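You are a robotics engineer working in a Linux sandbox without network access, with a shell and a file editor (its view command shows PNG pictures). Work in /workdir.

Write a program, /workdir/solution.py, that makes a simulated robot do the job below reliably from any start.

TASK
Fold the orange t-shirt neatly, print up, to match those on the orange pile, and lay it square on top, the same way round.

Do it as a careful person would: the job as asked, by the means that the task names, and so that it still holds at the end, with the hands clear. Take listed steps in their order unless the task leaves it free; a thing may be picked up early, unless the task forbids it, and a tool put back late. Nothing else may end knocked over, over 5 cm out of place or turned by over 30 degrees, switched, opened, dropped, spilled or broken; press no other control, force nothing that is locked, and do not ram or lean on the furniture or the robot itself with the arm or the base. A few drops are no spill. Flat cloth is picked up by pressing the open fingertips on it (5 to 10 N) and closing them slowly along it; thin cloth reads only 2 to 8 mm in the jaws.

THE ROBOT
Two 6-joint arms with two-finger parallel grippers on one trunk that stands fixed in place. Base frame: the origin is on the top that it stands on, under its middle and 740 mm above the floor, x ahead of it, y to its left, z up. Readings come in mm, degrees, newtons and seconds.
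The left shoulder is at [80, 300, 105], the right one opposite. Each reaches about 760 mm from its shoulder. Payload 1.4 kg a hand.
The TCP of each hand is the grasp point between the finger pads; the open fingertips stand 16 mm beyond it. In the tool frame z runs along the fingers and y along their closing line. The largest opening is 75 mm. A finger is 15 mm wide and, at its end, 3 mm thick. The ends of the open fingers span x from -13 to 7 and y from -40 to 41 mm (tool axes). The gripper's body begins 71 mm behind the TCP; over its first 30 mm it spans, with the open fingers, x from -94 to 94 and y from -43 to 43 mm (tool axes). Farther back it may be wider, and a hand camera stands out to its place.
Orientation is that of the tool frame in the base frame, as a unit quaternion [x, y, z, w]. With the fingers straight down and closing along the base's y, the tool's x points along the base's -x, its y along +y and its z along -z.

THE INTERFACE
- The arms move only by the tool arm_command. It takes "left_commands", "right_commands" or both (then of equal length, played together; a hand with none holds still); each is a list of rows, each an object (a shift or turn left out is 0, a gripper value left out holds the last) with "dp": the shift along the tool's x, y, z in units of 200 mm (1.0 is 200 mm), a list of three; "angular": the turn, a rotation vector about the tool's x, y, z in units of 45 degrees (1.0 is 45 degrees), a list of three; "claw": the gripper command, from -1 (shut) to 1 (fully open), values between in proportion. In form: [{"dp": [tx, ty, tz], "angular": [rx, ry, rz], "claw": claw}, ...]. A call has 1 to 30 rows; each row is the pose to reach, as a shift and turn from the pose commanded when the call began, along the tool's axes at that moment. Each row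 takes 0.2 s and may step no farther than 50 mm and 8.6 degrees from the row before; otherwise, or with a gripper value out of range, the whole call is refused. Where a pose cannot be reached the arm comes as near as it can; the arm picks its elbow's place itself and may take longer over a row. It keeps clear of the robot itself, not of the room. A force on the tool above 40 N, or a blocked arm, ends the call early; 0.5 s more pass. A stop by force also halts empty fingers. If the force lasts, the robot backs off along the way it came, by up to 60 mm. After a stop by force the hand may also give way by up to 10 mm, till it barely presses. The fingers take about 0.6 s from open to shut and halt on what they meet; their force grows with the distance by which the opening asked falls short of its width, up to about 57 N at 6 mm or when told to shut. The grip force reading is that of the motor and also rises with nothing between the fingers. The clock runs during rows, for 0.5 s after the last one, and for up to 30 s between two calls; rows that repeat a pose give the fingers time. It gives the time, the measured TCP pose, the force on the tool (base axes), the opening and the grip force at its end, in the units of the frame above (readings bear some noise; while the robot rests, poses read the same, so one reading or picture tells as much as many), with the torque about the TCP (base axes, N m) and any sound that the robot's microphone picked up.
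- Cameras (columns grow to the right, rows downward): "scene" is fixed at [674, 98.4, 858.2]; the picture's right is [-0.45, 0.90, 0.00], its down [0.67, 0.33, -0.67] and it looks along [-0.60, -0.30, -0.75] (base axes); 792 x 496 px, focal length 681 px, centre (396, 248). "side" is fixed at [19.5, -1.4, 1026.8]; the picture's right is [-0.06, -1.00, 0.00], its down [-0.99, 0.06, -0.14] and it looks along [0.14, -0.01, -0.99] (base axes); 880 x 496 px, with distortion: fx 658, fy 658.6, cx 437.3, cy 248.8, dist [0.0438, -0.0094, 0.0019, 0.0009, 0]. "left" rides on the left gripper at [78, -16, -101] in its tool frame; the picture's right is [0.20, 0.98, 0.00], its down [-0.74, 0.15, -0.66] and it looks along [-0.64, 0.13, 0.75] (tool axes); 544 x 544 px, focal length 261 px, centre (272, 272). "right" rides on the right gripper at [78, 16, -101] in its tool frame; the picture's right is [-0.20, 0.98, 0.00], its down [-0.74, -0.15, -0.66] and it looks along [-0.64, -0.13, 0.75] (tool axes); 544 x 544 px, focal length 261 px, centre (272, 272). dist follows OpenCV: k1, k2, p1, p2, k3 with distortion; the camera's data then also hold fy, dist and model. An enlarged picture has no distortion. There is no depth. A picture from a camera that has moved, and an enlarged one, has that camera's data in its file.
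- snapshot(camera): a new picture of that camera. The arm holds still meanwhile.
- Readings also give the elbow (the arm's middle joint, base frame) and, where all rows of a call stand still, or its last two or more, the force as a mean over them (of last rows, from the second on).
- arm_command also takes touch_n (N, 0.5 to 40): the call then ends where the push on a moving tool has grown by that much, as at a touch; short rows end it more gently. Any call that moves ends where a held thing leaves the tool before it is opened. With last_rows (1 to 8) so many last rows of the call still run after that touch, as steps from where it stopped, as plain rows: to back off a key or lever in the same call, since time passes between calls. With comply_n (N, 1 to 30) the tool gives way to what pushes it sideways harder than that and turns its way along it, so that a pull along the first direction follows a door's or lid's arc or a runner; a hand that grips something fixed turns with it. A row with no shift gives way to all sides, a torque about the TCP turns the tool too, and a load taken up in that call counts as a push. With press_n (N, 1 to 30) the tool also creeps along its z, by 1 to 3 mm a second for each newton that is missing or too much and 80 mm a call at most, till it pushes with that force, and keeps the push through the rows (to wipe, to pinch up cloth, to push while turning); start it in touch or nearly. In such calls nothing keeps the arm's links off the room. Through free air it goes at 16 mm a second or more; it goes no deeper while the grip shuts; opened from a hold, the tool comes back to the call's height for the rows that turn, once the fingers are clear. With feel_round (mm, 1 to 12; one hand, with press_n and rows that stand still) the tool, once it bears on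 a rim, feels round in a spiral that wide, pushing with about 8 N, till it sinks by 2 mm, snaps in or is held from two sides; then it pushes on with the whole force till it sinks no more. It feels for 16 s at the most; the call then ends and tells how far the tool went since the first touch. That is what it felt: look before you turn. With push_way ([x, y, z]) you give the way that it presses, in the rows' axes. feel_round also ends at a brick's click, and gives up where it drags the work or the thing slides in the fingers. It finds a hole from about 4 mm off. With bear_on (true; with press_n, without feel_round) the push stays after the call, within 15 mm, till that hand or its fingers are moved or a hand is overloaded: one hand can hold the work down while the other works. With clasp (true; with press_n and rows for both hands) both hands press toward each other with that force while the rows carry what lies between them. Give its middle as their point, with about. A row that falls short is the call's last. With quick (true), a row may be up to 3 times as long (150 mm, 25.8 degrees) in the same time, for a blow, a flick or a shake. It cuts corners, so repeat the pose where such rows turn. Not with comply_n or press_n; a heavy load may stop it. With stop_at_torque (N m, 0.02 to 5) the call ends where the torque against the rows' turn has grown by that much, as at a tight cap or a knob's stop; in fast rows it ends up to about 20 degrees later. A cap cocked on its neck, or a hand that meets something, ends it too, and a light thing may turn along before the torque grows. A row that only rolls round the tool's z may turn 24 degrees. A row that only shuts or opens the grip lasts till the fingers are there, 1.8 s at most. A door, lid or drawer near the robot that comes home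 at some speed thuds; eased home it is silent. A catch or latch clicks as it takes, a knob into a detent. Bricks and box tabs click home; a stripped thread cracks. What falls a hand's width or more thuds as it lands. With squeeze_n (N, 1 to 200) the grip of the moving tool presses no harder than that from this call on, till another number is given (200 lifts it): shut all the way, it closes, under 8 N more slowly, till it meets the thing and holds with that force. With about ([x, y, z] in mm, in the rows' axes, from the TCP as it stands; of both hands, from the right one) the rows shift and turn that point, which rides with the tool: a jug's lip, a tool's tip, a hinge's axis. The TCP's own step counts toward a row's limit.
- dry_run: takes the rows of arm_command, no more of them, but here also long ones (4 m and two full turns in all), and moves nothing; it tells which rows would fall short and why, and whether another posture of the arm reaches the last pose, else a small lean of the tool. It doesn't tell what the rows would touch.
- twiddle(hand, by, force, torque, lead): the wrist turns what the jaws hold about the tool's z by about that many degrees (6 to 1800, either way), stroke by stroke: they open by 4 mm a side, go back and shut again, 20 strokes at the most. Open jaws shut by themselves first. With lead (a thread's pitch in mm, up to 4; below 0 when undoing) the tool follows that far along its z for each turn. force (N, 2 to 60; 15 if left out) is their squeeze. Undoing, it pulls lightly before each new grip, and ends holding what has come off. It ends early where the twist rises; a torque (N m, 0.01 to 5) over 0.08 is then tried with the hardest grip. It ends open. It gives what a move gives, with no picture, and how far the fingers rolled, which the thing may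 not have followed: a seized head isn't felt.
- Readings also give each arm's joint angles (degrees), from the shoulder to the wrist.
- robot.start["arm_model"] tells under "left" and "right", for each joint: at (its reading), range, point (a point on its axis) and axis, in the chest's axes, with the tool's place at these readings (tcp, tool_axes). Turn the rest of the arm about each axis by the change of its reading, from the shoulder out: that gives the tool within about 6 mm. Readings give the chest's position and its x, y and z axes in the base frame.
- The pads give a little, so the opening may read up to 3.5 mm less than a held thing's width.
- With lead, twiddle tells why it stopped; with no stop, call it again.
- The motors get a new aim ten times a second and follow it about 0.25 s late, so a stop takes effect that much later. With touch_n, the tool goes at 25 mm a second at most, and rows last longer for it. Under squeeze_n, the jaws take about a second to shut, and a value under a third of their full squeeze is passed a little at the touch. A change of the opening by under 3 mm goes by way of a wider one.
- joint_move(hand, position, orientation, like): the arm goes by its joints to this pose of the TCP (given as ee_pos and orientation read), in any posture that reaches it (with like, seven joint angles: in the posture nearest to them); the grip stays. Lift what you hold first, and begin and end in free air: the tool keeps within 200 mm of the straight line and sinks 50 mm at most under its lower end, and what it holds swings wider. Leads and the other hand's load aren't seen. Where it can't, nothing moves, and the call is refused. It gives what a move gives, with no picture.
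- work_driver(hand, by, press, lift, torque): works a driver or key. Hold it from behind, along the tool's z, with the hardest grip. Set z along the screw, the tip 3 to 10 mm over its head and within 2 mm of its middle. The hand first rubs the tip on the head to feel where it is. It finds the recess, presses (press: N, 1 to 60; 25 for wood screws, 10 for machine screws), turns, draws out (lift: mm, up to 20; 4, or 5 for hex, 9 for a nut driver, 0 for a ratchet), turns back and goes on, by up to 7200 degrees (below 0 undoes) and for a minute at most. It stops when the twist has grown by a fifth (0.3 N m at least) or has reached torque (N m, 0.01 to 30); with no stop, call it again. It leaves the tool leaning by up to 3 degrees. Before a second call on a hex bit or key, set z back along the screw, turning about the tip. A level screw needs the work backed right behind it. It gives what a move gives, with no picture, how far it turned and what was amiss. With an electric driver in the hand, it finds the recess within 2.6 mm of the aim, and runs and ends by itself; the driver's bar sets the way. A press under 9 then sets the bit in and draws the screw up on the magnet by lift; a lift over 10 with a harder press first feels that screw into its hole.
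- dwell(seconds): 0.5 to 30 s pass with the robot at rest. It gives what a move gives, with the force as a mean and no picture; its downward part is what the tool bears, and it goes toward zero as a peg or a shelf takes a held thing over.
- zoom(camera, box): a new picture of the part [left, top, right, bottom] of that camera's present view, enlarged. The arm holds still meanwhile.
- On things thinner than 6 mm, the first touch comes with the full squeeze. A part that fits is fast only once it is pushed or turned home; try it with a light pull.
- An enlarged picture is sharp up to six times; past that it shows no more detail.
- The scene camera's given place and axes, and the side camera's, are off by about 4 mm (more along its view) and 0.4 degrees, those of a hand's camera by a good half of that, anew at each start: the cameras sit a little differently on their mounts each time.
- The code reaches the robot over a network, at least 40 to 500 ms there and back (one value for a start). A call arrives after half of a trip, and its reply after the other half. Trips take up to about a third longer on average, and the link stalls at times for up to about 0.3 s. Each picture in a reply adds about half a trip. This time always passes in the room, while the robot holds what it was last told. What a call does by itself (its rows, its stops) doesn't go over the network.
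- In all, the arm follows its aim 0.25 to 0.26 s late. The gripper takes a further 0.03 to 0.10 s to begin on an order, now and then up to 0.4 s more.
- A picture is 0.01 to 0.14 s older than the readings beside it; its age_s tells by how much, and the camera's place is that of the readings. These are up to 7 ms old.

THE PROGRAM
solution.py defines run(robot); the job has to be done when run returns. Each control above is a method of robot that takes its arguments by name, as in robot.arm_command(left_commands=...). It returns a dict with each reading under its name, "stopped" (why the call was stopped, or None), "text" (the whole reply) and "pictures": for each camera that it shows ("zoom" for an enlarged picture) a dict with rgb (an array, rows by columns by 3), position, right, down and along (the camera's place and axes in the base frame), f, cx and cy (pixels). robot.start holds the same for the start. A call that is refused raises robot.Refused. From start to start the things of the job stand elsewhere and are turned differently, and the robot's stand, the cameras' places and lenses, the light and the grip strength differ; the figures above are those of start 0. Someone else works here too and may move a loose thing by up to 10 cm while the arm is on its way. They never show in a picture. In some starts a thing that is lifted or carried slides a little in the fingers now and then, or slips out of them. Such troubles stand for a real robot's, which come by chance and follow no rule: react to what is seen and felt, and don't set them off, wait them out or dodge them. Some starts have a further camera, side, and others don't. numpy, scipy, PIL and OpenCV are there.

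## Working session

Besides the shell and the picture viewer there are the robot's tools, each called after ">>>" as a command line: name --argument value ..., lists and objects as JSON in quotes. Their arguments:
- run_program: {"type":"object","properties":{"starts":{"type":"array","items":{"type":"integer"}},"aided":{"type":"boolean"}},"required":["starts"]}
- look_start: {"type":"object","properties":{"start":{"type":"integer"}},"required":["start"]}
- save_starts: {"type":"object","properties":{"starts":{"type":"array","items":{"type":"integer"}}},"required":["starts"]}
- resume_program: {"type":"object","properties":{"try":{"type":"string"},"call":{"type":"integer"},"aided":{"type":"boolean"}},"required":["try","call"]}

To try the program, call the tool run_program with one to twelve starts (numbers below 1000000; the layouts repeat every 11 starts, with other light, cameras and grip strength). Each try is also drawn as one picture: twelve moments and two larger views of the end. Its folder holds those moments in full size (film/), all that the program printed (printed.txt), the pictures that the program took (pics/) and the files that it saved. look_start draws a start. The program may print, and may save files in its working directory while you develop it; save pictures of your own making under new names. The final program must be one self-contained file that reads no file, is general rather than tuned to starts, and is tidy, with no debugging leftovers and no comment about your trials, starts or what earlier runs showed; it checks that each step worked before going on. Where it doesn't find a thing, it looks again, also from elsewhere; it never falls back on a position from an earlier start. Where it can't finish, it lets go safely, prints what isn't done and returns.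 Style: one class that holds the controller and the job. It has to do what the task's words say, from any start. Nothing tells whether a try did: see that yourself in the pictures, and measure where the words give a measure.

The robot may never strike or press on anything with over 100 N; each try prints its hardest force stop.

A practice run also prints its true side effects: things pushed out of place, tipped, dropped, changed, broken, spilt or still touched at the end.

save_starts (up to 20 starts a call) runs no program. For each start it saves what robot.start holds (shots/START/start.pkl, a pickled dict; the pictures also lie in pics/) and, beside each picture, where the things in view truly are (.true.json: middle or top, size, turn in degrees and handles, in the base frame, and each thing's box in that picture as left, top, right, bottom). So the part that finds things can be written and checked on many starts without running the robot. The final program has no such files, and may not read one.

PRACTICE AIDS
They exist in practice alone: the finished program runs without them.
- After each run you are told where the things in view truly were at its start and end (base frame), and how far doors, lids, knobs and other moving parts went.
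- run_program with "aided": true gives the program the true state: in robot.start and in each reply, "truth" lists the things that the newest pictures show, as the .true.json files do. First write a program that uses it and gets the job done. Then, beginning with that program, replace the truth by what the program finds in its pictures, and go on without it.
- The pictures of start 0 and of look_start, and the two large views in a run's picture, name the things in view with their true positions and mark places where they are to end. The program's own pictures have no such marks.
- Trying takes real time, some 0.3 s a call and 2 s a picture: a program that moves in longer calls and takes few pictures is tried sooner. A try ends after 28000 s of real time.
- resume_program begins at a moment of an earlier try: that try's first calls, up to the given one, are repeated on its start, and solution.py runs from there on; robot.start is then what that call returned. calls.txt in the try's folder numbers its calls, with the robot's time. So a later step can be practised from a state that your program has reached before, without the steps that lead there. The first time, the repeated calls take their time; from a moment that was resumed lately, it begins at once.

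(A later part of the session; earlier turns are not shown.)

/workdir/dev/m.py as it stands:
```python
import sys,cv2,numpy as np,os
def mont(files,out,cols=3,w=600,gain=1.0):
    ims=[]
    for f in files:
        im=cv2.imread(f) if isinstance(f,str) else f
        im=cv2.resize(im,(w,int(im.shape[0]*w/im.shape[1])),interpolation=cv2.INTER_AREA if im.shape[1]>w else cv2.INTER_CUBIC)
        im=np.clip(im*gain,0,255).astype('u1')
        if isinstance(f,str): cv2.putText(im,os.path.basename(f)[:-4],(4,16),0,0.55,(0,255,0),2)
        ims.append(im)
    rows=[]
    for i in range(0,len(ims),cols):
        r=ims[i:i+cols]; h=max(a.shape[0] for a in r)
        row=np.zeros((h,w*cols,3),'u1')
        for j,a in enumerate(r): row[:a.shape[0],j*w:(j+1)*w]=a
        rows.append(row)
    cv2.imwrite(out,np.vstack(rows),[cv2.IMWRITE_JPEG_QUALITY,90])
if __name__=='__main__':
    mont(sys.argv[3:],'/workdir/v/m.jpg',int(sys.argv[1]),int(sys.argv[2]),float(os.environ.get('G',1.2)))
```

```bash
cd /workdir; cut -c1-220 runs/012_start22/log.txt | grep -v '^#[0-9]* dry' | tail -n +1 | head -230
```

```text
#1 run/run 7 t=2/2 l[324, 340, 356] F[0, -1, -2] w44.9 r[325, -342, 357] F[0, 1, -2] w44.9 
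edge 450.0 inf
pile {'name': 'folded orange t-shirt', 'centre': [205.0, 520.0, 31.0], 'size': [215.0, 244.0, 21.0], 'yaw': 90.0, 'tilt': 0, 'foot_top_z': [21.0, 41.0]}
vp {'at': array([145.17387703, 556.2136036 , 260.        ]), 'yaw': np.float64(171.6114864238885), 'lean': array([22.72599408, 21.53521131]), 'jaw': 75}
#4 job/handview 20 t=8/12 l[142, 549, 259] F[0, 0, 2] w74.9 
#6 run/job 20 t=13/18 l[320, 345, 359] F[-3, 0, -6] w44.9 
   T [[224, -6, 2], [156, 41, 4], [154, 98, 1], [205, -75, 1]] [46, 32, 9] 0.2 88.0
   look spread area 30748 print 0
   fit 90 [27.8, -113.3, 84.0] 258.1 115.4 46.7
   fit 180 [260.6, -0.4, 206.4] 299.0 128.1 188.6
#10 hover/travel 11 t=18/24 r[220, -10, 79] F[0, -1, 0] w44.9 
#11 pinch/pinch 15 t=22/66 r[231, 6, 52] F[0, 0, -3] w7.4 
   PINCH True ('right', [226, -1], 6, [0, 0], -180)
#12 take_ends/draw_out 16 t=26/114 r[290, 24, 591] F[2, -1, 4] w7.0 
#13 take_ends/draw_out 8 t=29/133 r[298, 35, 571] F[2, 1, 2] w7.0 
#14 take_ends/draw_out 21 t=34/186 r[304, -287, 67] F[0, 0, 1] w6.6 
   T [[227, -155, 37], [206, -124, 1], [275, -13, 1], [364, -213, 2]] [195, -84, 26] 0.2 78.0
   look take_ends area 41664 print 0
#18 hover/travel 15 t=39/232 l[279, -17, 82] F[0, 0, 1] w44.9 
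#19 pinch/pinch 15 t=44/281 l[288, -23, 56] F[-1, 2, -1] w3.1 
   PINCH True ('left', [283, -19], -91, [0, 0], 0)
#20 take_ends/release 5 t=46/318 r[315, -288, 106] F[0, 1, -2] w44.5 
#22 release/travel 10 t=49/370 r[322, -345, 360] F[-2, 2, -6] w44.5 
#23 take_ends/draw_out 16 t=53/428 l[289, -27, 580] F[0, 3, -6] w3.1 
#24 take_ends/draw_out 8 t=56/444 l[296, -36, 575] F[0, 1, -4] w3.1 
#25 take_ends/draw_out 21 t=60/482 l[305, 287, 67] F[0, 0, 1] w3.1 
   T [[281, -193, 2], [354, 20, 1], [315, 286, 54], [231, -154, 1]] [257, 81, 14] 0.3 66.0
   look take_ends area 58456 print 293
#29 hover/travel 13 t=66/518 r[284, -200, 77] F[0, -1, 0] w44.5 
#30 pinch/pinch 15 t=71/562 r[297, -191, 56] F[0, 0, -2] w3.1 
   PINCH True ('right', [291, -194], 78, [0, 0], 0)
#31 hang_up/hang_up 18 t=76/600 l[383, 241, 529] F[0, 1, -2] w3.1 r[380, -235, 531] F[0, 3, 0] w3.1 
#32 hang_up/hang_up 1 t=77/608 l[385, 250, 531] F[-1, -2, -4] w3.1 r[383, -250, 532] F[0, 3, -3] w3.1 
#33 hang_up/hang_up 1 t=78/619 l[387, 265, 530] F[0, -4, 0] w3.1 r[385, -267, 532] F[-1, 4, -7] w3.1 
#34 hang_up/hang_up 4 t=80/641 l[381, 263, 536] F[0, -2, 2] w3.1 r[384, -265, 529] F[0, 0, 3] w3.1 
   span 540.5
#35 open_out/lay_across 16 t=84/683 l[207, 263, 55] F[0, 0, 1] w3.1 r[208, -261, 54] F[0, 0, 1] w3.1 
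   T [[207, -259, 47], [298, -44, 6], [213, 261, 43], [356, -159, 1]] [303, 118, 2] 0.4 55.0
   look better_grip area 64448 print 283
#38 better_grip/release 5 t=87/706 r[216, -266, 100] F[0, 1, -1] w45.2 
#40 release/travel 2 t=88/718 r[245, -265, 151] F[-2, 2, -1] w45.2 
#42 hover/travel 7 t=91/735 r[342, -35, 81] F[0, -1, 1] w45.2 
#43 pinch/pinch 15 t=100/831 r[348, -29, 53] F[-1, -1, -2] w3.1 
   PINCH True ('right', [344, -31], 6, [0, 0], -180)
TROUBLE the left hand cannot reach [227. 261. 200.   0.   0.   0.   0.]
#44 job/recover 3 t=102/846 l[209, 269, 53] F[0, 1, 1] w45.2 r[345, -30, 54] F[0, 0, -1] w45.2 
#45 joint_move []
#46 joint_move []
   T [[246, -243, 27], [311, -25, 9], [236, 289, 12], [383, -113, 4]] [329, 125, 2] 0.4 42.0
   look spread area 64696 print 282
   fit 90 [243.3, -181.5, 107.2] 29.3 113.0 58.0
   fit 180 [655.2, 91.3, 179.6] 8.8 115.1 170.7
#50 hover/travel 9 t=109/863 r[360, -106, 79] F[0, 0, 0] w45.2 
#51 pinch/pinch 15 t=114/892 r[370, -101, 52] F[0, 0, -2] w3.1 
   PINCH True ('right', [365, -103], -21, [0, 0], -180)
#52 take_ends/draw_out 19 t=119/947 r[293, 27, 582] F[0, -2, -5] w3.1 
#53 take_ends/draw_out 8 t=121/963 r[296, 36, 576] F[3, 1, 6] w3.1 
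#54 take_ends/draw_out 21 t=126/1004 r[303, -288, 66] F[0, 0, 1] w3.1 
   T [[272, 64, 24], [296, 106, 1], [299, 180, 7], [337, -288, 56]] [240, -60, 12] 0.4 63.0
   look take_ends area 66172 print 0
#58 hover/travel 16 t=131/1043 l[286, 182, 76] F[0, 0, 0] w45.6 
#59 pinch/pinch 15 t=136/1082 l[300, 169, 57] F[0, 0, -2] w3.5 
   PINCH True ('left', [292, 174], -102, [0, 0], 0)
#60 hang_up/hang_up 20 t=141/1127 l[383, 222, 525] F[0, -2, -6] w3.1 r[383, -232, 529] F[0, -1, 0] w3.1 
#61 hang_up/hang_up 1 t=142/1135 l[385, 238, 530] F[1, -2, 6] w3.1 r[385, -245, 532] F[0, 3, -3] w3.1 
#62 hang_up/hang_up 1 t=144/1142 l[387, 254, 530] F[0, -3, 0] w3.1 r[387, -256, 532] F[-1, 4, -4] w3.1 
#63 hang_up/hang_up 4 t=145/1157 l[386, 247, 525] F[0, -3, -3] w3.1 r[386, -252, 528] F[0, -1, -1] w3.1 
   span 519.7
#64 open_out/lay_across 16 t=150/1185 l[202, 253, 55] F[0, 0, 1] w3.1 r[205, -250, 55] F[1, 1, 1] w3.1 
   T [[471, -178, -15], [443, 147, 2], [198, 252, 44], [233, -248, 46]] [231, 2, 6] 0.6 59.0
   look better_grip area 101800 print 0
#67 better_grip/release 5 t=152/1206 l[209, 258, 99] F[0, 2, -1] w45.2 r[209, -257, 100] F[0, 1, -1] w44.9 
#69 release/travel 2 t=154/1209 l[242, 256, 152] F[-1, -1, -1] w45.2 r[243, -256, 153] F[-2, 1, -1] w44.9 
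#71 hover/travel 8 t=157/1211 l[431, 147, 80] F[-1, 1, 1] w45.2 r[433, -164, 82] F[0, -1, 1] w44.9 
#72 pinch/pinch 15 t=162/1240 l[442, 142, 55] F[0, 0, -3] w3.5 r[439, -159, 51] F[-1, 0, -2] w3.5 
   PINCH True ('left', [438, 145], 50, [0, 0], -179) ('right', [438, -161], -42, [0, 0], -180)
#73 hang_up/hang_up 16 t=166/1268 l[389, 150, 530] F[0, 1, -5] w3.1 r[393, -151, 527] F[0, -1, -5] w3.5 
#74 hang_up/hang_up 1 t=167/1274 l[391, 160, 533] F[-1, -3, -6] w3.1 r[387, -163, 534] F[0, 4, 2] w3.5 
#75 hang_up/hang_up 1 t=168/1280 l[389, 171, 536] F[1, -6, 0] w3.1 r[388, -170, 534] F[2, 8, 4] w3.5 
#76 hang_up/hang_up 4 t=170/1290 l[373, 158, 531] F[0, -2, -2] w3.1 r[377, -166, 525] F[0, 0, -4] w3.5 
   span 349.9
#77 open_out/lay_across 20 t=175/1321 l[112, 159, 58] F[1, -4, 0] w3.1 r[114, -159, 57] F[2, 3, 0] w3.5 
#78 open_out/release 5 t=177/1330 l[115, 169, 100] F[0, 1, -2] w44.5 r[114, -168, 101] F[1, 0, -1] w44.9 
#80 release/travel 12 t=181/1333 l[320, 338, 356] F[0, -1, -5] w44.5 r[321, -338, 356] F[0, 0, -5] w44.9 
   T [[152, -164, 17], [113, 152, 15], [379, 211, 1], [303, -203, 1]] [474, -17, -17] 0.7 35.0
   look spread area 136056 print 0
   fit 90 [294.7, -188.9, 90.7] 122.7 34.9 0.0
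   fit 180 [485.5, -11.3, 179.6] 58.1 7.8 42.6
#85 hover/travel 24 t=188/1339 l[86, 93, 70] F[2, -3, 2] w44.5 r[421, 90, 81] F[0, 0, 1] w44.9 
#86 pinch/pinch 16 t=198/1400 l[87, 94, 59] F[0, 0, -3] w5.1 r[431, 96, 61] F[-3, -6, -2] w2.3 
   PINCH True ('left', [86, 93], 0, [4, 0], 0) ('right', [427, 95], 3, [34, 2], 176)
#87 hang_up/hang_up 20 t=203/1431 l[377, 174, 436] F[-2, 0, -8] w4.7 r[393, -170, 449] F[0, 1, -4] w2.3 
#88 hang_up/hang_up 1 t=204/1437 l[384, 186, 440] F[1, -2, 6] w4.7 r[394, -189, 444] F[0, 2, -3] w2.3 
#89 hang_up/hang_up 1 t=205/1443 l[386, 193, 447] F[-3, -3, -4] w4.7 r[381, -201, 445] F[3, 6, 5] w2.3 
#90 hang_up/hang_up 4 t=207/1453 l[380, 192, 446] F[-1, -2, -3] w4.7 r[384, -193, 451] F[0, 0, -6] w2.3 
   span 402.6
#92 spread/turn_over 23 t=213/1493 l[176, 190, 34] F[2, -3, 3] w4.3 r[126, -186, 39] F[2, 1, 1] w2.3 
#93 turn_over/release 5 t=215/1506 l[171, 197, 81] F[2, 1, -2] w44.5 r[121, -197, 83] F[0, 0, -2] w44.9 
#95 release/travel 20 t=220/1511 l[319, 347, 358] F[-2, -1, -6] w44.5 r[323, -339, 359] F[-2, 1, -5] w44.9 
   T [[349, 96, 2], [216, 153, 23], [230, -122, 12], [471, -143, -14]] [199, -231, 2] 0.6 36.0
   look spread area 116644 print 876
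   fit 90 [200.7, -239.2, 85.3] 57.3 13.5 8.3
#99 hover/travel 15 t=226/1516 l[330, 150, 75] F[1, 0, 2] w44.5 r[308, -203, 77] F[1, 0, 1] w44.9 
#100 pinch/pinch 15 t=236/1597 l[336, 145, 54] F[0, 1, -2] w5.5 r[312, -195, 59] F[0, -1, -2] w3.5 
   PINCH True ('left', [334, 145], -94, [0, 0], 0) ('right', [311, -196], 85, [0, 0], 0)
#101 hang_up/hang_up 13 t=240/1626 l[380, 163, 440] F[0, -2, 5] w5.1 r[379, -165, 441] F[1, 2, 6] w3.5 
#102 hang_up/hang_up 1 t=241/1631 l[386, 177, 441] F[-1, -1, -5] w5.1 r[383, -181, 448] F[-2, 0, -7] w3.5 
#103 hang_up/hang_up 1 t=242/1637 l[385, 193, 448] F[-2, -1, -7] w5.1 r[383, -195, 449] F[-3, 2, -8] w3.5 
#104 hang_up/hang_up 4 t=243/1647 l[373, 194, 440] F[-1, -2, -8] w5.1 r[376, -192, 441] F[-2, 2, -5] w3.5 
   span 397.0
#106 spread/turn_over 24 t=250/1681 l[175, 187, 35] F[3, -3, 1] w5.1 r[130, -184, 31] F[1, 0, 2] w3.5 
#107 turn_over/release 5 t=252/1691 l[173, 191, 33] F[0, 0, 0] w44.9 r[125, -191, 33] F[0, 0, 0] w44.9 ["stopped in row 4 (right hand): the arm was blocked (arm near the robot's body); the commanded pose is now the measu
TROUBLE a move ended early (stopped in row 4 (right hand): the arm was blocked (arm near the robot's body); the commanded pose is now the measured one)
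#108 job/recover 3 t=253/1697 l[173, 191, 33] F[0, 0, 0] w44.9 r[125, -191, 33] F[0, 0, 0] w44.9 
#109 joint_move []
#110 joint_move []
   T [[234, 130, 6], [394, 227, 13], [468, -131, -3], [263, -131, 5]] [204, -228, 6] 0.7 30.0
   look spread area 125676 print 0
   fit 90 [215.4, -238.5, 87.6] -1.4 42.4 7.5
   fit 180 [464.6, -2.0, 173.1] 132.4 89.8 72.2
#114 hover/travel 15 t=262/1716 l[327, 229, 77] F[0, 0, 0] w44.9 r[317, -203, 78] F[0, -1, 0] w44.9 
#115 pinch/pinch 15 t=268/1737 l[344, 219, 55] F[1, 1, -2] w3.1 r[333, -193, 57] F[0, -1, -2] w3.5 
   PINCH True ('left', [335, 222], -92, [0, 0], 0) ('right', [324, -196], 87, [0, 0], 0)
#116 hang_up/hang_up 13 t=271/1752 l[377, 207, 441] F[-2, 0, -5] w3.1 r[378, -202, 440] F[-3, 0, -6] w3.5 
#117 hang_up/hang_up 1 t=272/1756 l[385, 220, 438] F[1, -2, 6] w3.1 r[384, -219, 440] F[1, 2, 5] w3.5 
#118 hang_up/hang_up 1 t=273/1760 l[388, 233, 443] F[-3, -2, -6] w3.1 r[388, -233, 442] F[-1, 3, -5] w3.5 
#119 hang_up/hang_up 4 t=275/1768 l[388, 228, 441] F[0, -1, -6] w3.1 r[389, -228, 441] F[-2, 1, -8] w3.5 
   span 474.1
#121 spread/turn_over 25 t=281/1794 l[176, 226, 34] F[2, -3, 1] w2.7 r[130, -223, 30] F[3, 1, 1] w2.7 
#122 turn_over/release 5 t=283/1802 l[177, 231, 80] F[1, 1, -1] w44.5 r[129, -229, 77] F[0, -1, -2] w44.9 
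#124 release/travel 23 t=289/1805 l[321, 346, 359] F[-1, -1, -5] w44.5 r[320, -347, 360] F[0, 2, -6] w44.9 
   T [[349, 211, 2], [205, 197, 19], [255, -160, 12], [467, -157, -27]] [222, -262, 2] 0.7 29.0
   look spread area 130452 print 841
   fit 90 [226.3, -269.3, 89.8] 9.9 17.9 5.6
#128 hover/travel 15 t=294/1810 l[322, 191, 76] F[1, 0, 0] w44.5 r[325, -226, 76] F[0, 0, 1] w44.9 
#129 pinch/pinch 15 t=305/1856 l[335, 183, 55] F[0, 0, -2] w3.5 r[340, -218, 56] F[0, 0, -1] w3.5 
   PINCH True ('left', [328, 186], -90, [0, 0], 0) ('right', [333, -221], 89, [0, 0], 0)
#130 hang_up/hang_up 13 t=308/1870 l[377, 198, 438] F[-3, 0, -5] w3.1 r[378, -201, 437] F[-1, -1, -5] w3.5 
#131 hang_up/hang_up 1 t=309/1874 l[384, 214, 439] F[2, -3, 6] w3.1 r[384, -212, 438] F[1, 2, 3] w3.5 
#132 hang_up/hang_up 1 t=310/1878 l[387, 229, 447] F[-3, -2, -6] w3.1 r[389, -226, 439] F[0, 3, -4] w3.5 
#133 hang_up/hang_up 4 t=312/1884 l[383, 226, 435] F[-1, -2, -4] w3.1 r[383, -220, 434] F[-1, 2, -5] w3.5 
   span 463.7
#135 spread/turn_over 25 t=318/1908 l[177, 221, 33] F[3, -3, 1] w3.1 r[131, -218, 29] F[2, 2, 2] w3.5 
#136 turn_over/release 5 t=320/1916 l[176, 225, 80] F[1, 1, -2] w45.2 r[129, -223, 76] F[1, 0, -1] w45.2 
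#138 release/travel 23 t=326/1919 l[321, 347, 360] F[-1, -2, -7] w45.2 r[320, -347, 357] F[-1, 0, -5] w45.2 
   T [[176, 218, 13], [406, 183, 2], [469, -145, -1], [262, -157, 5]] [220, -259, 2] 0.8 31.0
   look spread area 138608 print 0
   fit 90 [211.6, -266.2, 84.3] 0.7 6.6 16.6
   T [[176, 218, 13], [406, 183, 2], [469, -145, -1], [262, -157, 5]] [220, -259, 2] 0.8 31.0
   look fold_far_side area 138644 print 0
   fit 84.3 [211.3, -266.1, 84.3] 1.6 7.1 17.2
#146 hover/travel 10 t=332/1927 l[399, 174, 81] F[0, 1, 0] w45.2 r[428, -164, 79] F[0, 0, 0] w45.2 
#147 pinch/pinch 14 t=337/1944 l[405, 169, 35] F[4, 0, 0] w2.7 r[429, -158, 35] F[5, 0, 0] w3.1 
   PINCH True ('left', [407, 171], 41, [0, 0], -180) ('right', [433, -161], -51, [0, 0], -180)
#148 job/fold_far_side 5 t=339/1952 l[465, 177, 44] F[-8, 1, -1] w2.7 r[505, -147, 45] F[-11, -2, -2] w3.1 
#149 job/fold_far_side 12 t=342/1966 l[357, 187, 29] F[4, 0, 1] w2.7 r[287, -143, 33] F[3, 1, 0] w3.1 
#150 fold_far_side/release 5 t=344/1976 l[370, 184, 85] F[0, 1, -1] w44.9 r[303, -135, 92] F[0, 0, -1] w45.6 
#152 release/travel 15 t=349/1981 l[326, 339, 356] F[0, -1, -3] w44.9 r[322, -336, 360] F[0, 1, -6] w45.6 
   T [[235, 222, 14], [359, 197, 15], [309, -156, 22], [337, -146, 5]] [306, -247, 2] 0.5 48.0
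   look fold_in_half area 92160 print 0
   strip [285.3, -248.1, 89.9] 458.2 [[-92, -97, -99, -101, -103, -105, -105, -108, -106, -98], [95, 98, 100, 100, 102, 104, 106, 107, 95, 103]]
#158 hover/travel 15 t=355/1987 l[217, 210, 70] F[2, 2, 1] w44.9 r[361, 172, 79] F[1, 0, 1] w45.6 
#159 pinch/pinch 16 t=360/2006 l[229, 183, 44] F[1, 0, -3] w5.1 r[369, 168, 44] F[4, 8, 1] w3.1 
   PINCH True ('left', [222, 206], -62, [16, -31], -9) ('right', [364, 177], 47, [23, 25], 170)
#160 job/fold_in_half 18 t=365/2029 l[227, -210, 51] F[0, 0, 2] w5.1 r[367, -204, 54] F[0, -1, 2] w3.1 
#161 fold_in_half/release 5 t=367/2041 l[230, -219, 87] F[1, 0, -3] w44.9 r[376, -205, 92] F[0, -1, -1] w45.2 
#163 release/travel 19 t=372/2052 l[318, 342, 358] F[-2, -1, -6] w44.9 r[325, -346, 359] F[0, 0, -4] w45.2 
   T [[259, -314, 16], [407, -241, 19], [313, -152, 18], [341, -138, 5]] [309, -242, 2] 0.3 62.0
   look carry area 46572 print 93
   packet [289.4, -34.6] 275.0 215.4 276.2
#169 hover/travel 11 t=377/2059 l[288, -46, 83] F[0, 0, 1] w44.9 
#170 pinch/pinch 15 t=387/2117 l[295, -67, 60] F[-5, 8, -2] w4.3 
   PINCH True ('left', [290, -48], 4, [0, 0], 0)
#171 job/carry 30 t=394/2153 l[346, 392, 294] F[1, 1, 3] w3.9 
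#172 job/carry 10 t=397/2168 l[96, 513, 288] F[2, -2, -5] w3.5 
#173 job/carry 13 t=400/2190 l[302, 511, 76] F[-6, -3, -1] w3.5 
#174 job/carry 5 t=402/2203 l[320, 528, 153] F[-2, -1, -1] w29.6 
#175 job/handview 11 t=405/2206 l[143, 560, 257] F[-1, 3, 3] w74.9 
#177 run/job 20 t=410/2210 l[320, 345, 359] F[-2, 1, -6] w44.9 
#178 run/job 7 t=413/2212 l[325, 65, 324] F[-3, 2, -7] w44.9 
END {'name': 'orange t-shirt', 'centre': [214.0, 533.0, 65.0], 'corners': [[294.0, 607.0, 64.0], [130.0, 648.0, 46.0], [130.0, 468.0, 58.0], [269.0, 415.0, 55.0]], 'top_z': 111.0, 'own_corners': [[218.0, 457.0, 43.0], [1
```

View /workdir/runs/012_start22/film.png

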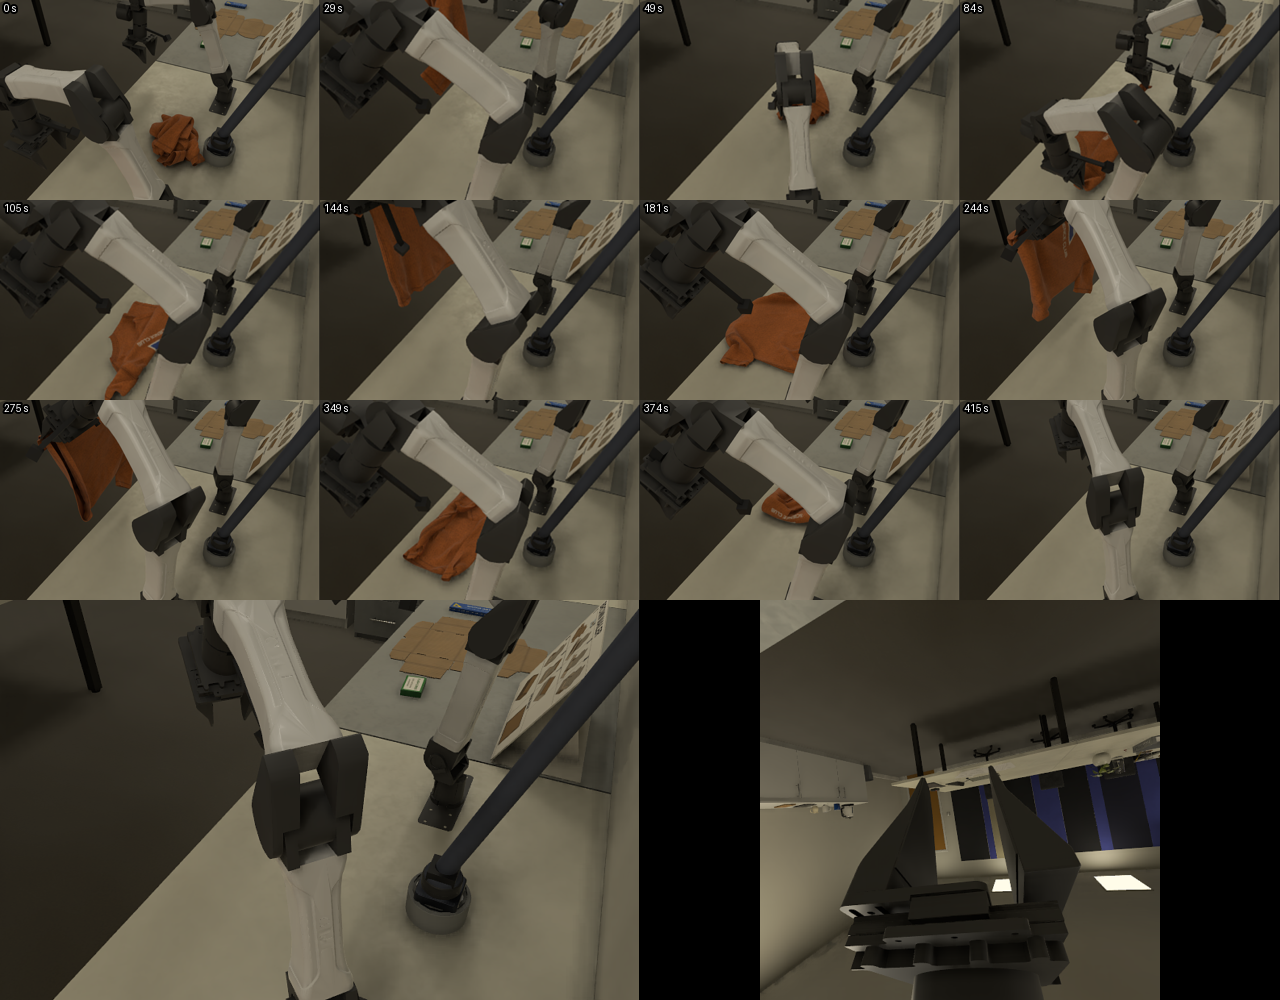

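```bash
cd /workdir && ls runs/012_start22; R=runs/012_start22; python3 dev/m.py 4 400 $R/v08* $R/v09*png $R/v1*png 2>&1 | tail -1; python3 dev/m.py 4 400 $(ls $R/v*.png | tail -8) ; cp v/m.jpg v/m1.jpg; python3 dev/m.py 4 450 $R/z*.jpg $R/h_*.jpg
```

```text
calls.txt
f_end.pkl
film
film.png
h_after.jpg
h_after.pkl
h_before.jpg
h_before.pkl
log.txt
pics
printed.txt
solution.py
v008_spread.pkl
v008_spread.png
v016_take_ends.pkl
v016_take_ends.png
v027_take_ends.pkl
v027_take_ends.png
v037_better_grip.pkl
v037_better_grip.png
v048_spread.pkl
v048_spread.png
v056_take_ends.pkl
v056_take_ends.png
v066_better_grip.pkl
v066_better_grip.png
v082_spread.pkl
v082_spread.png
v097_spread.pkl
v097_spread.png
v112_spread.pkl
v112_spread.png
v126_spread.pkl
v126_spread.png
v140_spread.pkl
v140_spread.png
v144_fold_far_side.pkl
v144_fold_far_side.png
v156_fold_in_half.pkl
v156_fold_in_half.png
v167_carry.pkl
v167_carry.png
z090_hang.jpg
z104_hang.jpg
z119_hang.jpg
z133_hang.jpg
z140_near_side.jpg
z141_near_scene.jpg
z152_strip_side.jpg
z153_strip_scene.jpg
z163_packet_side.jpg
z164_packet_scene.jpg
z178_pile_side.jpg
z179_pile_scene.jpg
AttributeError: 'NoneType' object has no attribute 'shape'
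```

View /workdir/v/m1.jpg

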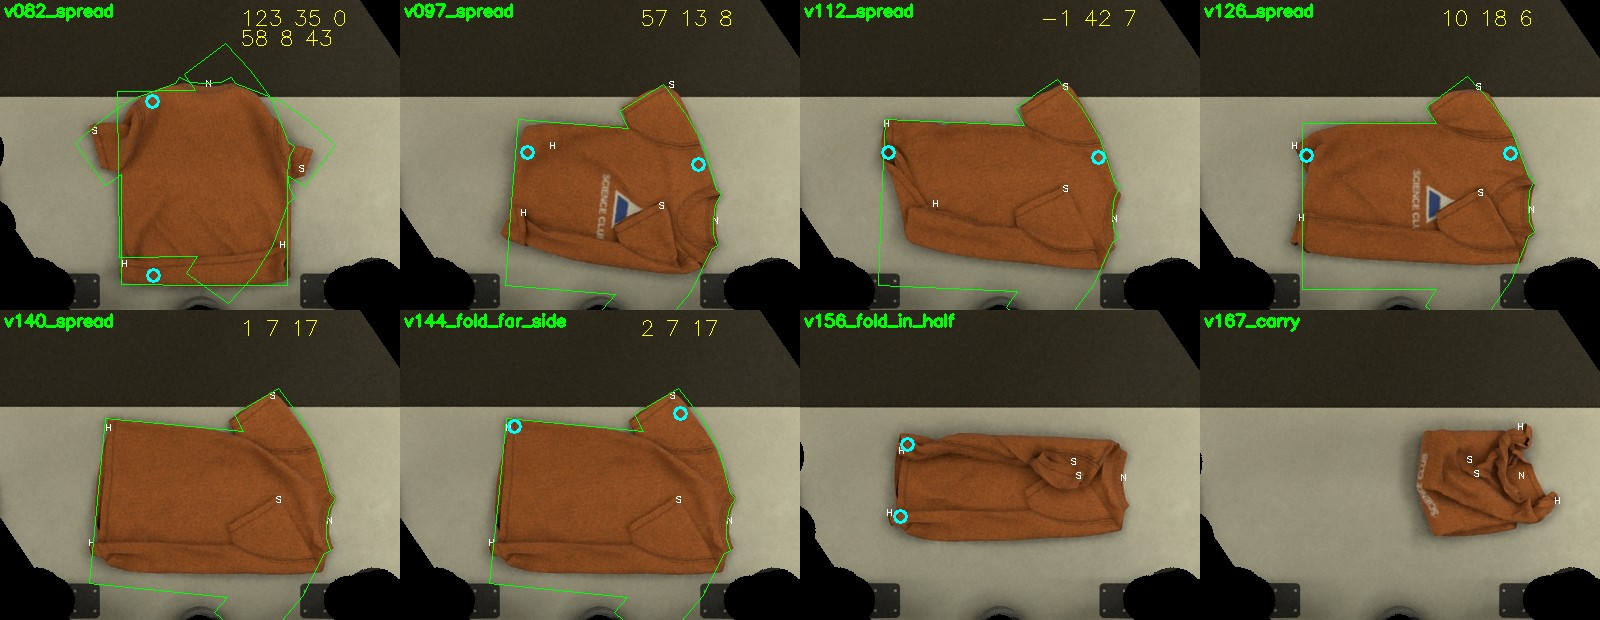

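View /workdir/v/m.jpg

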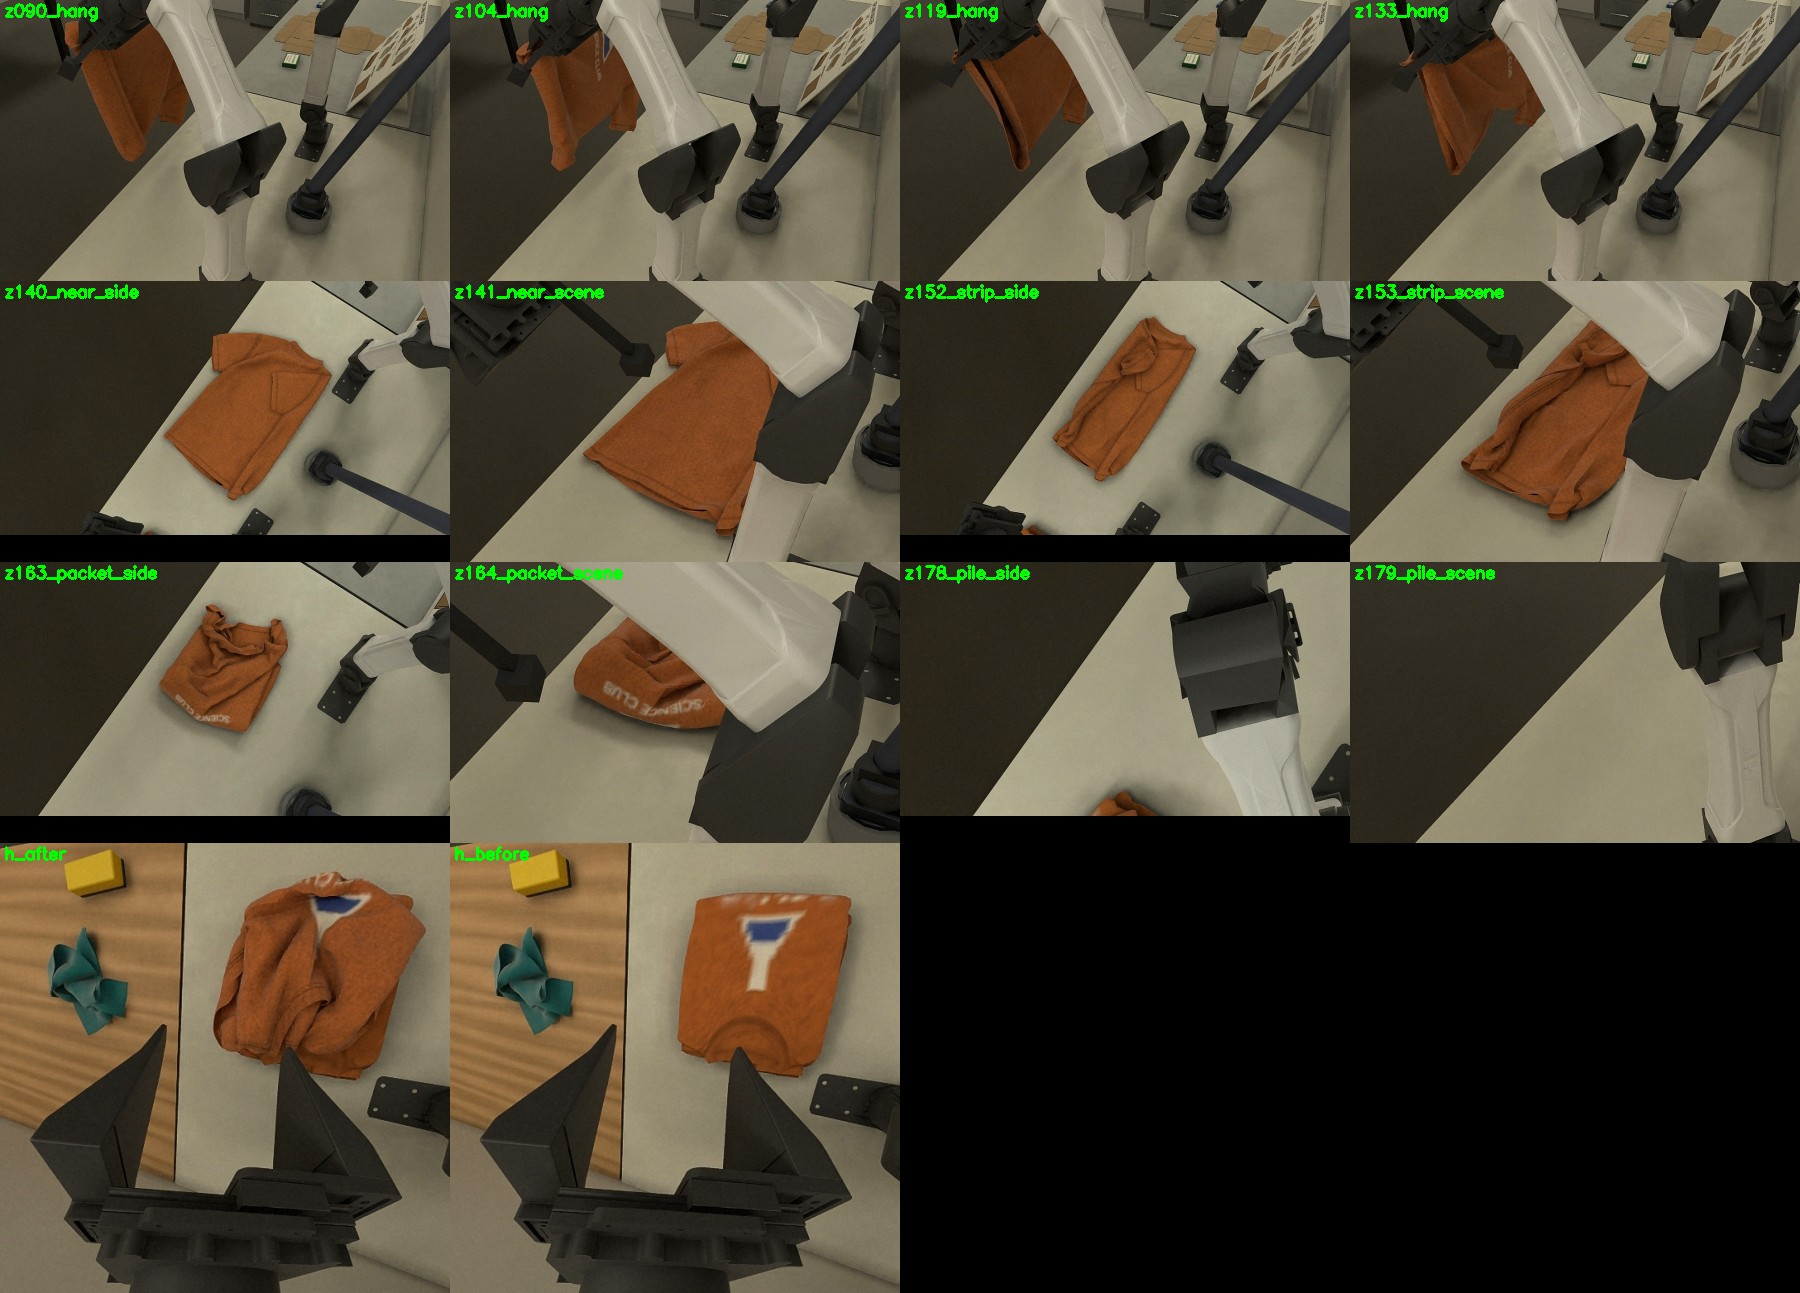

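```bash
cd /workdir && cat dev/rows.py; C=12 W=160 python3 dev/rows.py 012 14 16 19 20 21 15 18 12
```

```text
"""rows.py RUN starts... : one row of looks per start"""
import sys,glob,cv2,numpy as np,os
run=sys.argv[1]; W=int(os.environ.get('W',230)); C=int(os.environ.get('C',8)); pat=os.environ.get('P','')
rows=[]
for s in sys.argv[2:]:
    fs=[f for f in sorted(glob.glob(f'/workdir/runs/{run}_start{s}/v*.png')) if any(p in f for p in pat.split(',')) and not (os.environ.get('X') and os.environ['X'] in f)]
    ims=[]
    for f in fs:
        im=cv2.imread(f)[:,30:370]; im=cv2.resize(im,(W,int(W*310/340)),interpolation=cv2.INTER_AREA); im=np.clip(im*1.2,0,255).astype('u1')
        cv2.putText(im,s+' '+os.path.basename(f)[1:-4][:12],(2,12),0,.45,(0,255,255),1); ims.append(im)
    if not ims: continue
    while len(ims)%C: ims.append(0*ims[0])
    rows+=[np.hstack(ims[i:i+C]) for i in range(0,len(ims),C)]
cv2.imwrite('/workdir/v/m.jpg',np.vstack(rows),[1,90])
```

View /workdir/v/m.jpg

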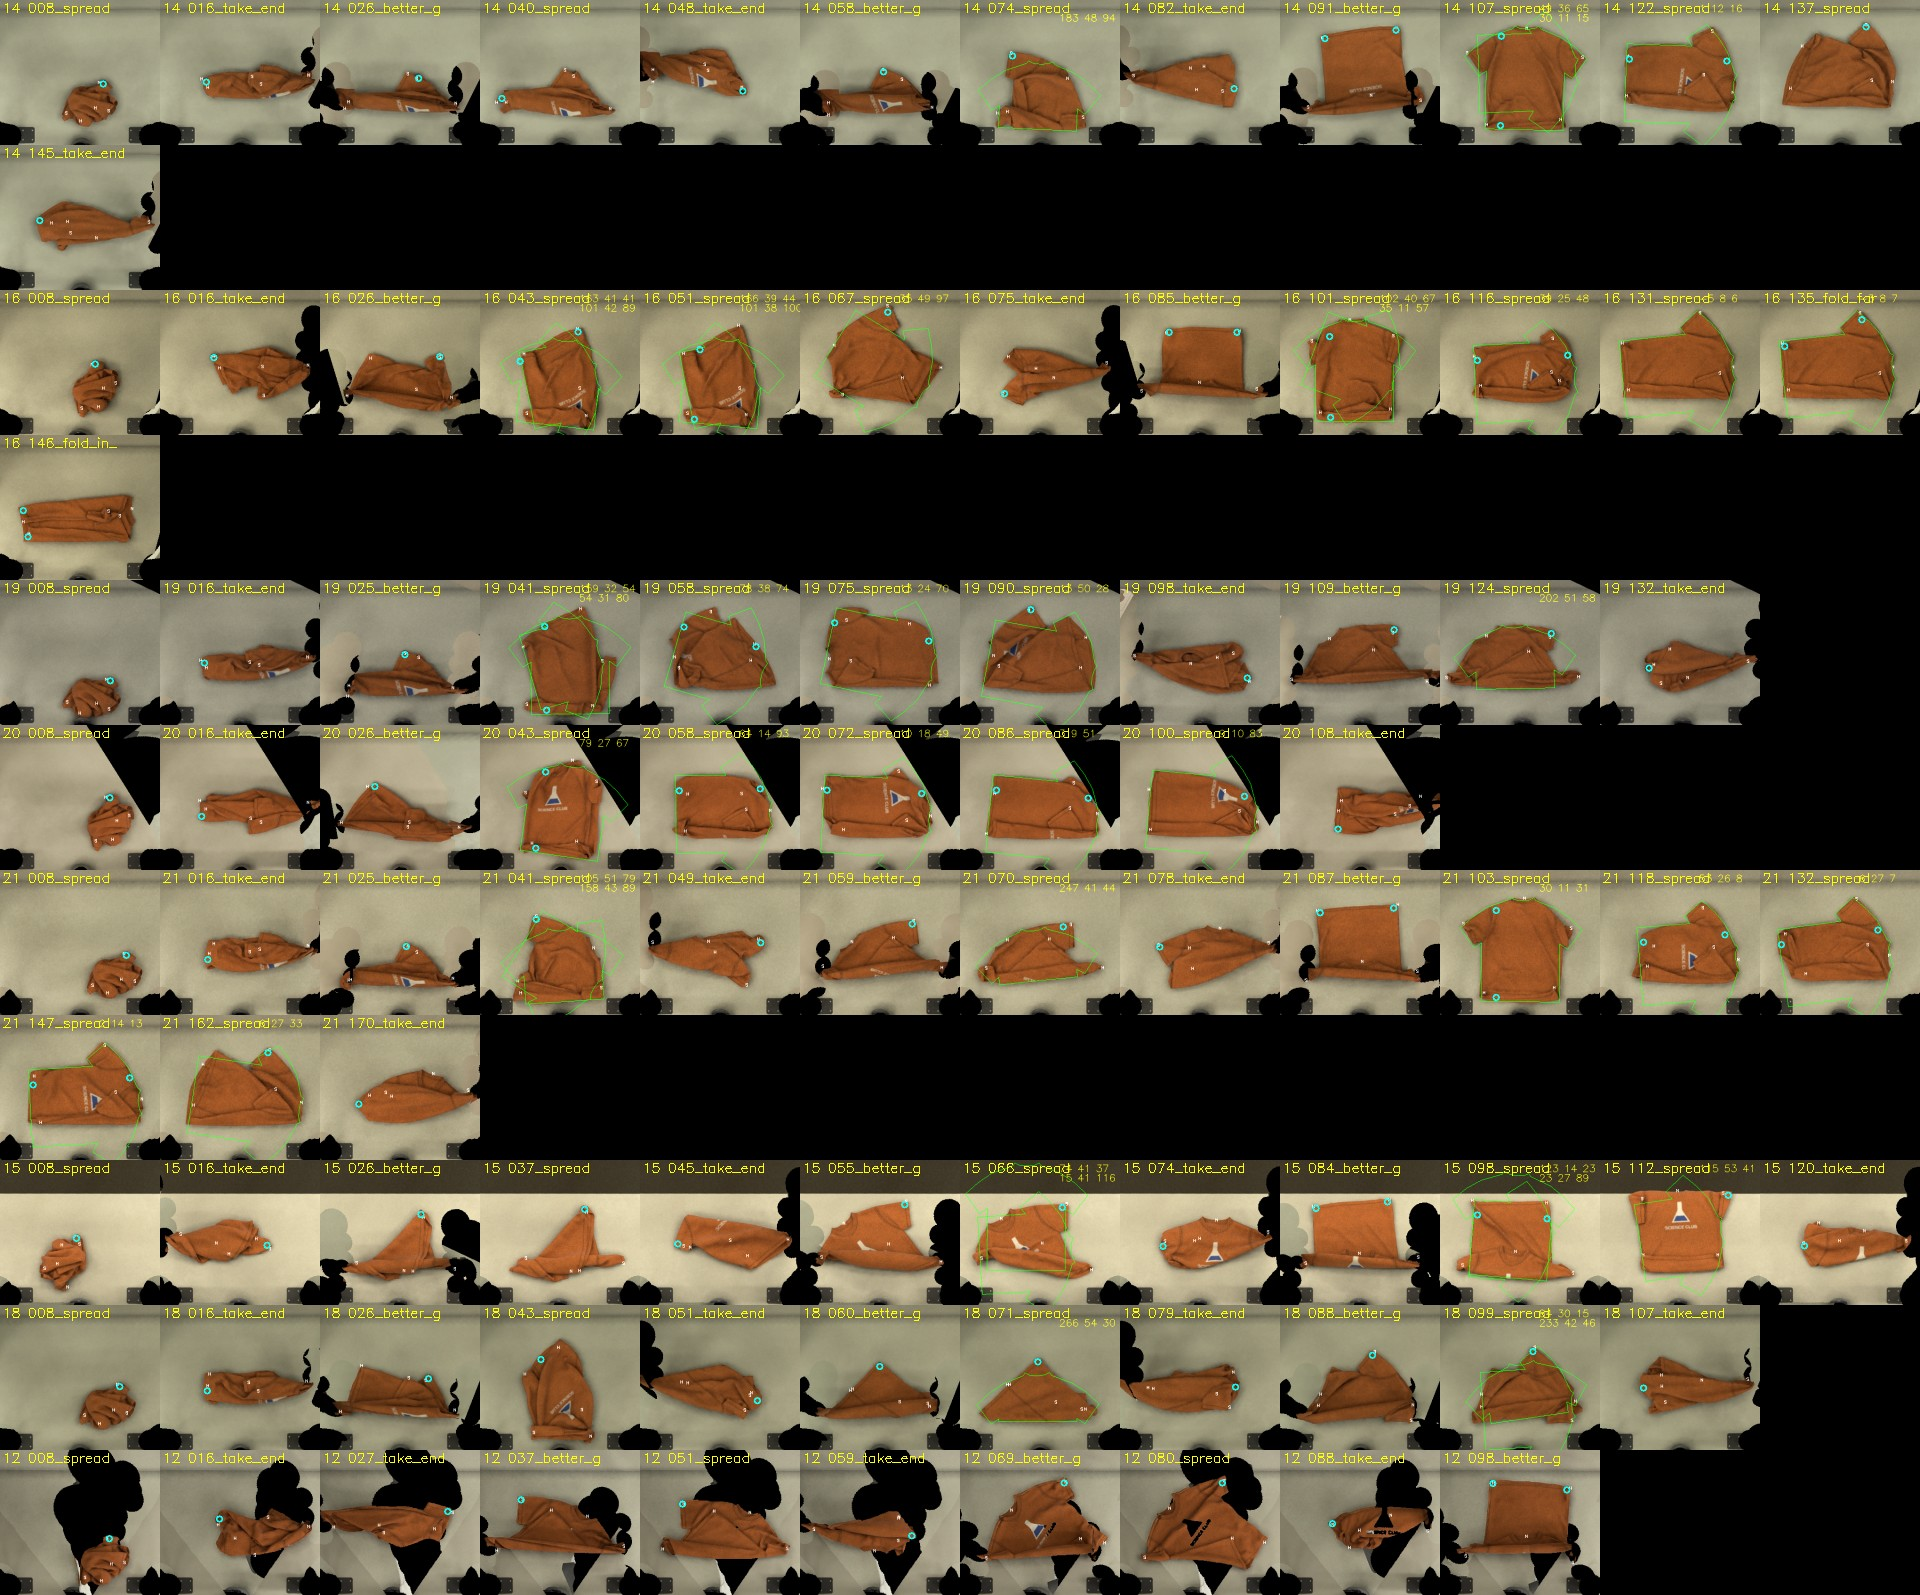

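```bash
cd /workdir && R=runs/012_start; python3 dev/m.py 5 380 ${R}16/v101*.png ${R}16/v116*.png ${R}16/v135*.png ${R}16/v146*.png ${R}16/z*strip*.jpg ${R}14/v122*.png ${R}14/v137*.png $(ls ${R}14/z*hang.jpg|tail -1) ${R}21/v118*.png ${R}21/v132*.png ${R}21/v147*.png ${R}21/v162*.png $(ls ${R}21/z*hang.jpg|tail -1)  ${R}20/v043*.png ${R}20/v058*.png ${R}20/v072*.png ${R}20/v086*.png ${R}20/v100*.png; for s in 14 21 20; do echo == $s; grep -A12 -E "look spread" ${R}$s/log.txt | grep -E "pinch/pinch|PINCH|span|fit 9|T \[" | tail -22 | cut -c1-170; done
```

```text
== 14
   PINCH True ('left', [219, 246], -98, [0, 0], 0)
   T [[292, 286, 48], [343, 285, 58], [340, 51, 1], [366, 65, 1]] [267, -92, 2] 0.3 92.0
#51 pinch/pinch 15 t=107/751 r[258, -92, 54] F[0, 0, -1] w3.2 
   fit 90 [145.0, -154.3, 67.5] 122.3 58.6 82.1
#77 pinch/pinch 15 t=160/1157 l[404, 115, 52] F[0, 0, -1] w3.6 
   PINCH True ('left', [400, 117], 38, [0, 0], -180)
   T [[358, -16, 2], [258, 16, 7], [318, 284, 56], [252, -94, 1]] [349, 41, 21] 0.4 64.0
#85 pinch/pinch 15 t=182/1316 r[268, -139, 56] F[0, 0, -2] w2.9 
   fit 90 [335.9, -248.7, 91.6] 49.2 36.3 65.2
#111 pinch/pinch 16 t=236/1572 l[102, 78, 59] F[0, 0, -1] w3.8 r[481, 82, 73] F[-6, -6, -1] w3.0 
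   PINCH True ('left', [101, 82], -1, [4, 0], 0) ('right', [476, 77], 14, [33, 8], 164)
   span 423.8
   fit 90 [269.7, -240.8, 88.0] 1.2 11.8 16.1
#125 pinch/pinch 15 t=270/1740 l[392, 212, 54] F[0, 1, -2] w2.1 r[384, -195, 53] F[0, 0, -2] w3.2 
   PINCH True ('left', [386, 215], -92, [0, 0], 0) ('right', [378, -198], 87, [0, 0], 0)
   span 496.8
   fit 90 [273.8, -241.7, 84.9] -0.8 58.8 11.8
#140 pinch/pinch 17 t=299/1834 r[527, -107, 52] F[-3, -1, -2] w2.7 
   PINCH True ('right', [518, -110], 2, [24, 1], -180)
   T [[307, 122, 2], [313, 54, 14], [311, -292, 46], [266, 42, 1]] [244, -69, 2] 0.3 68.0
#148 pinch/pinch 15 t=320/1917 l[323, 166, 56] F[0, 1, -2] w3.2 
   PINCH True ('left', [316, 170], -107, [0, 0], 0)
== 21
   fit 90 [314.3, -214.9, 89.8] 23.7 59.9 49.4
#107 pinch/pinch 16 t=231/1502 l[96, 96, 59] F[0, 0, -2] w3.2 r[465, 104, 76] F[-6, -7, -2] w3.2 
   PINCH True ('left', [95, 100], 0, [0, 0], 0) ('right', [458, 98], 19, [33, 11], 160)
   span 432.0
   fit 90 [260.4, -250.1, 94.5] 53.4 26.2 8.0
#121 pinch/pinch 15 t=261/1638 l[337, 151, 54] F[0, 1, -2] w8.8 r[370, -189, 54] F[0, 0, -2] w3.2 
   PINCH True ('left', [330, 154], -85, [0, 0], 0) ('right', [362, -191], 94, [0, 0], 0)
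   span 399.8
   fit 90 [283.8, -222.0, 97.9] 5.6 26.9 7.2
#135 pinch/pinch 15 t=289/1762 l[327, 247, 57] F[0, 0, -3] w2.4 r[390, -159, 52] F[0, 1, -2] w3.2 
   PINCH True ('left', [320, 249], -82, [0, 0], 0) ('right', [383, -161], 97, [0, 0], 0)
   span 496.7
   fit 90 [267.0, -260.5, 93.3] 2.4 13.9 13.4
#150 pinch/pinch 15 t=319/1847 l[349, 196, 56] F[0, -1, -2] w2.0 r[379, -208, 54] F[1, 0, -1] w3.2 
   PINCH True ('left', [341, 198], -86, [0, 0], 0) ('right', [371, -210], 93, [0, 0], 0)
   span 497.0
   fit 90 [232.0, -263.0, 81.5] 5.9 27.1 33.5
#165 pinch/pinch 16 t=347/1923 r[485, -113, 60] F[-4, -2, -2] w3.2 
   PINCH True ('right', [475, -119], 2, [14, 0], -180)
   T [[298, 129, 2], [294, 36, 8], [319, -288, 50], [310, 61, 1]] [389, -141, 2] 0.4 66.0
#173 pinch/pinch 15 t=367/2005 l[267, 168, 57] F[0, 0, -2] w4.4 
   PINCH True ('left', [259, 174], -91, [0, 0], 0)
== 20
   fit 90 [233.1, -330.8, 78.5] 0.4 153.4 8.6
#47 pinch/pinch 16 t=107/740 l[112, 102, 59] F[0, 0, -3] w2.9 r[438, 64, 63] F[-3, -5, -2] w3.3 
   PINCH True ('left', [112, 103], -8, [4, 0], 0) ('right', [430, 61], -4, [29, -2], 176)
   span 387.6
   fit 90 [261.2, -223.2, 90.6] 63.9 14.0 93.2
#61 pinch/pinch 15 t=136/928 l[363, 171, 54] F[0, 0, -2] w3.4 r[373, -168, 54] F[0, 0, -3] w3.6 
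   PINCH True ('left', [358, 173], -89, [0, 0], 0) ('right', [367, -170], 90, [0, 0], 0)
   span 399.1
   fit 90 [237.4, -220.2, 87.2] 9.7 17.8 48.7
#75 pinch/pinch 15 t=165/1109 l[369, 220, 56] F[0, 0, -2] w3.5 r[351, -173, 56] F[0, 0, -2] w4.8 
   PINCH True ('left', [360, 224], -92, [0, 0], 0) ('right', [346, -177], 87, [0, 0], 0)
   span 460.0
   fit 90 [215.2, -253.1, 84.3] 3.2 9.4 50.7
#89 pinch/pinch 15 t=193/1259 l[366, 181, 54] F[0, 1, -2] w3.5 r[333, -203, 55] F[0, 0, -1] w3.7 
   PINCH True ('left', [360, 184], -95, [0, 0], 0) ('right', [327, -205], 84, [0, 0], 0)
   span 443.8
   fit 90 [236.8, -245.6, 84.5] 8.7 9.8 83.4
#103 pinch/pinch 15 t=220/1403 r[340, -185, 55] F[0, 0, -2] w3.5 
   PINCH True ('right', [335, -188], -38, [0, 0], -180)
   T [[318, 79, 6], [273, 92, 4], [259, -148, 1], [296, -210, 20]] [336, -257, 7] 0.4 66.0
#111 pinch/pinch 15 t=241/1532 l[199, 84, 57] F[0, 0, -2] w2.6 
   PINCH True ('left', [195, 92], -50, [0, 0], 0)
```

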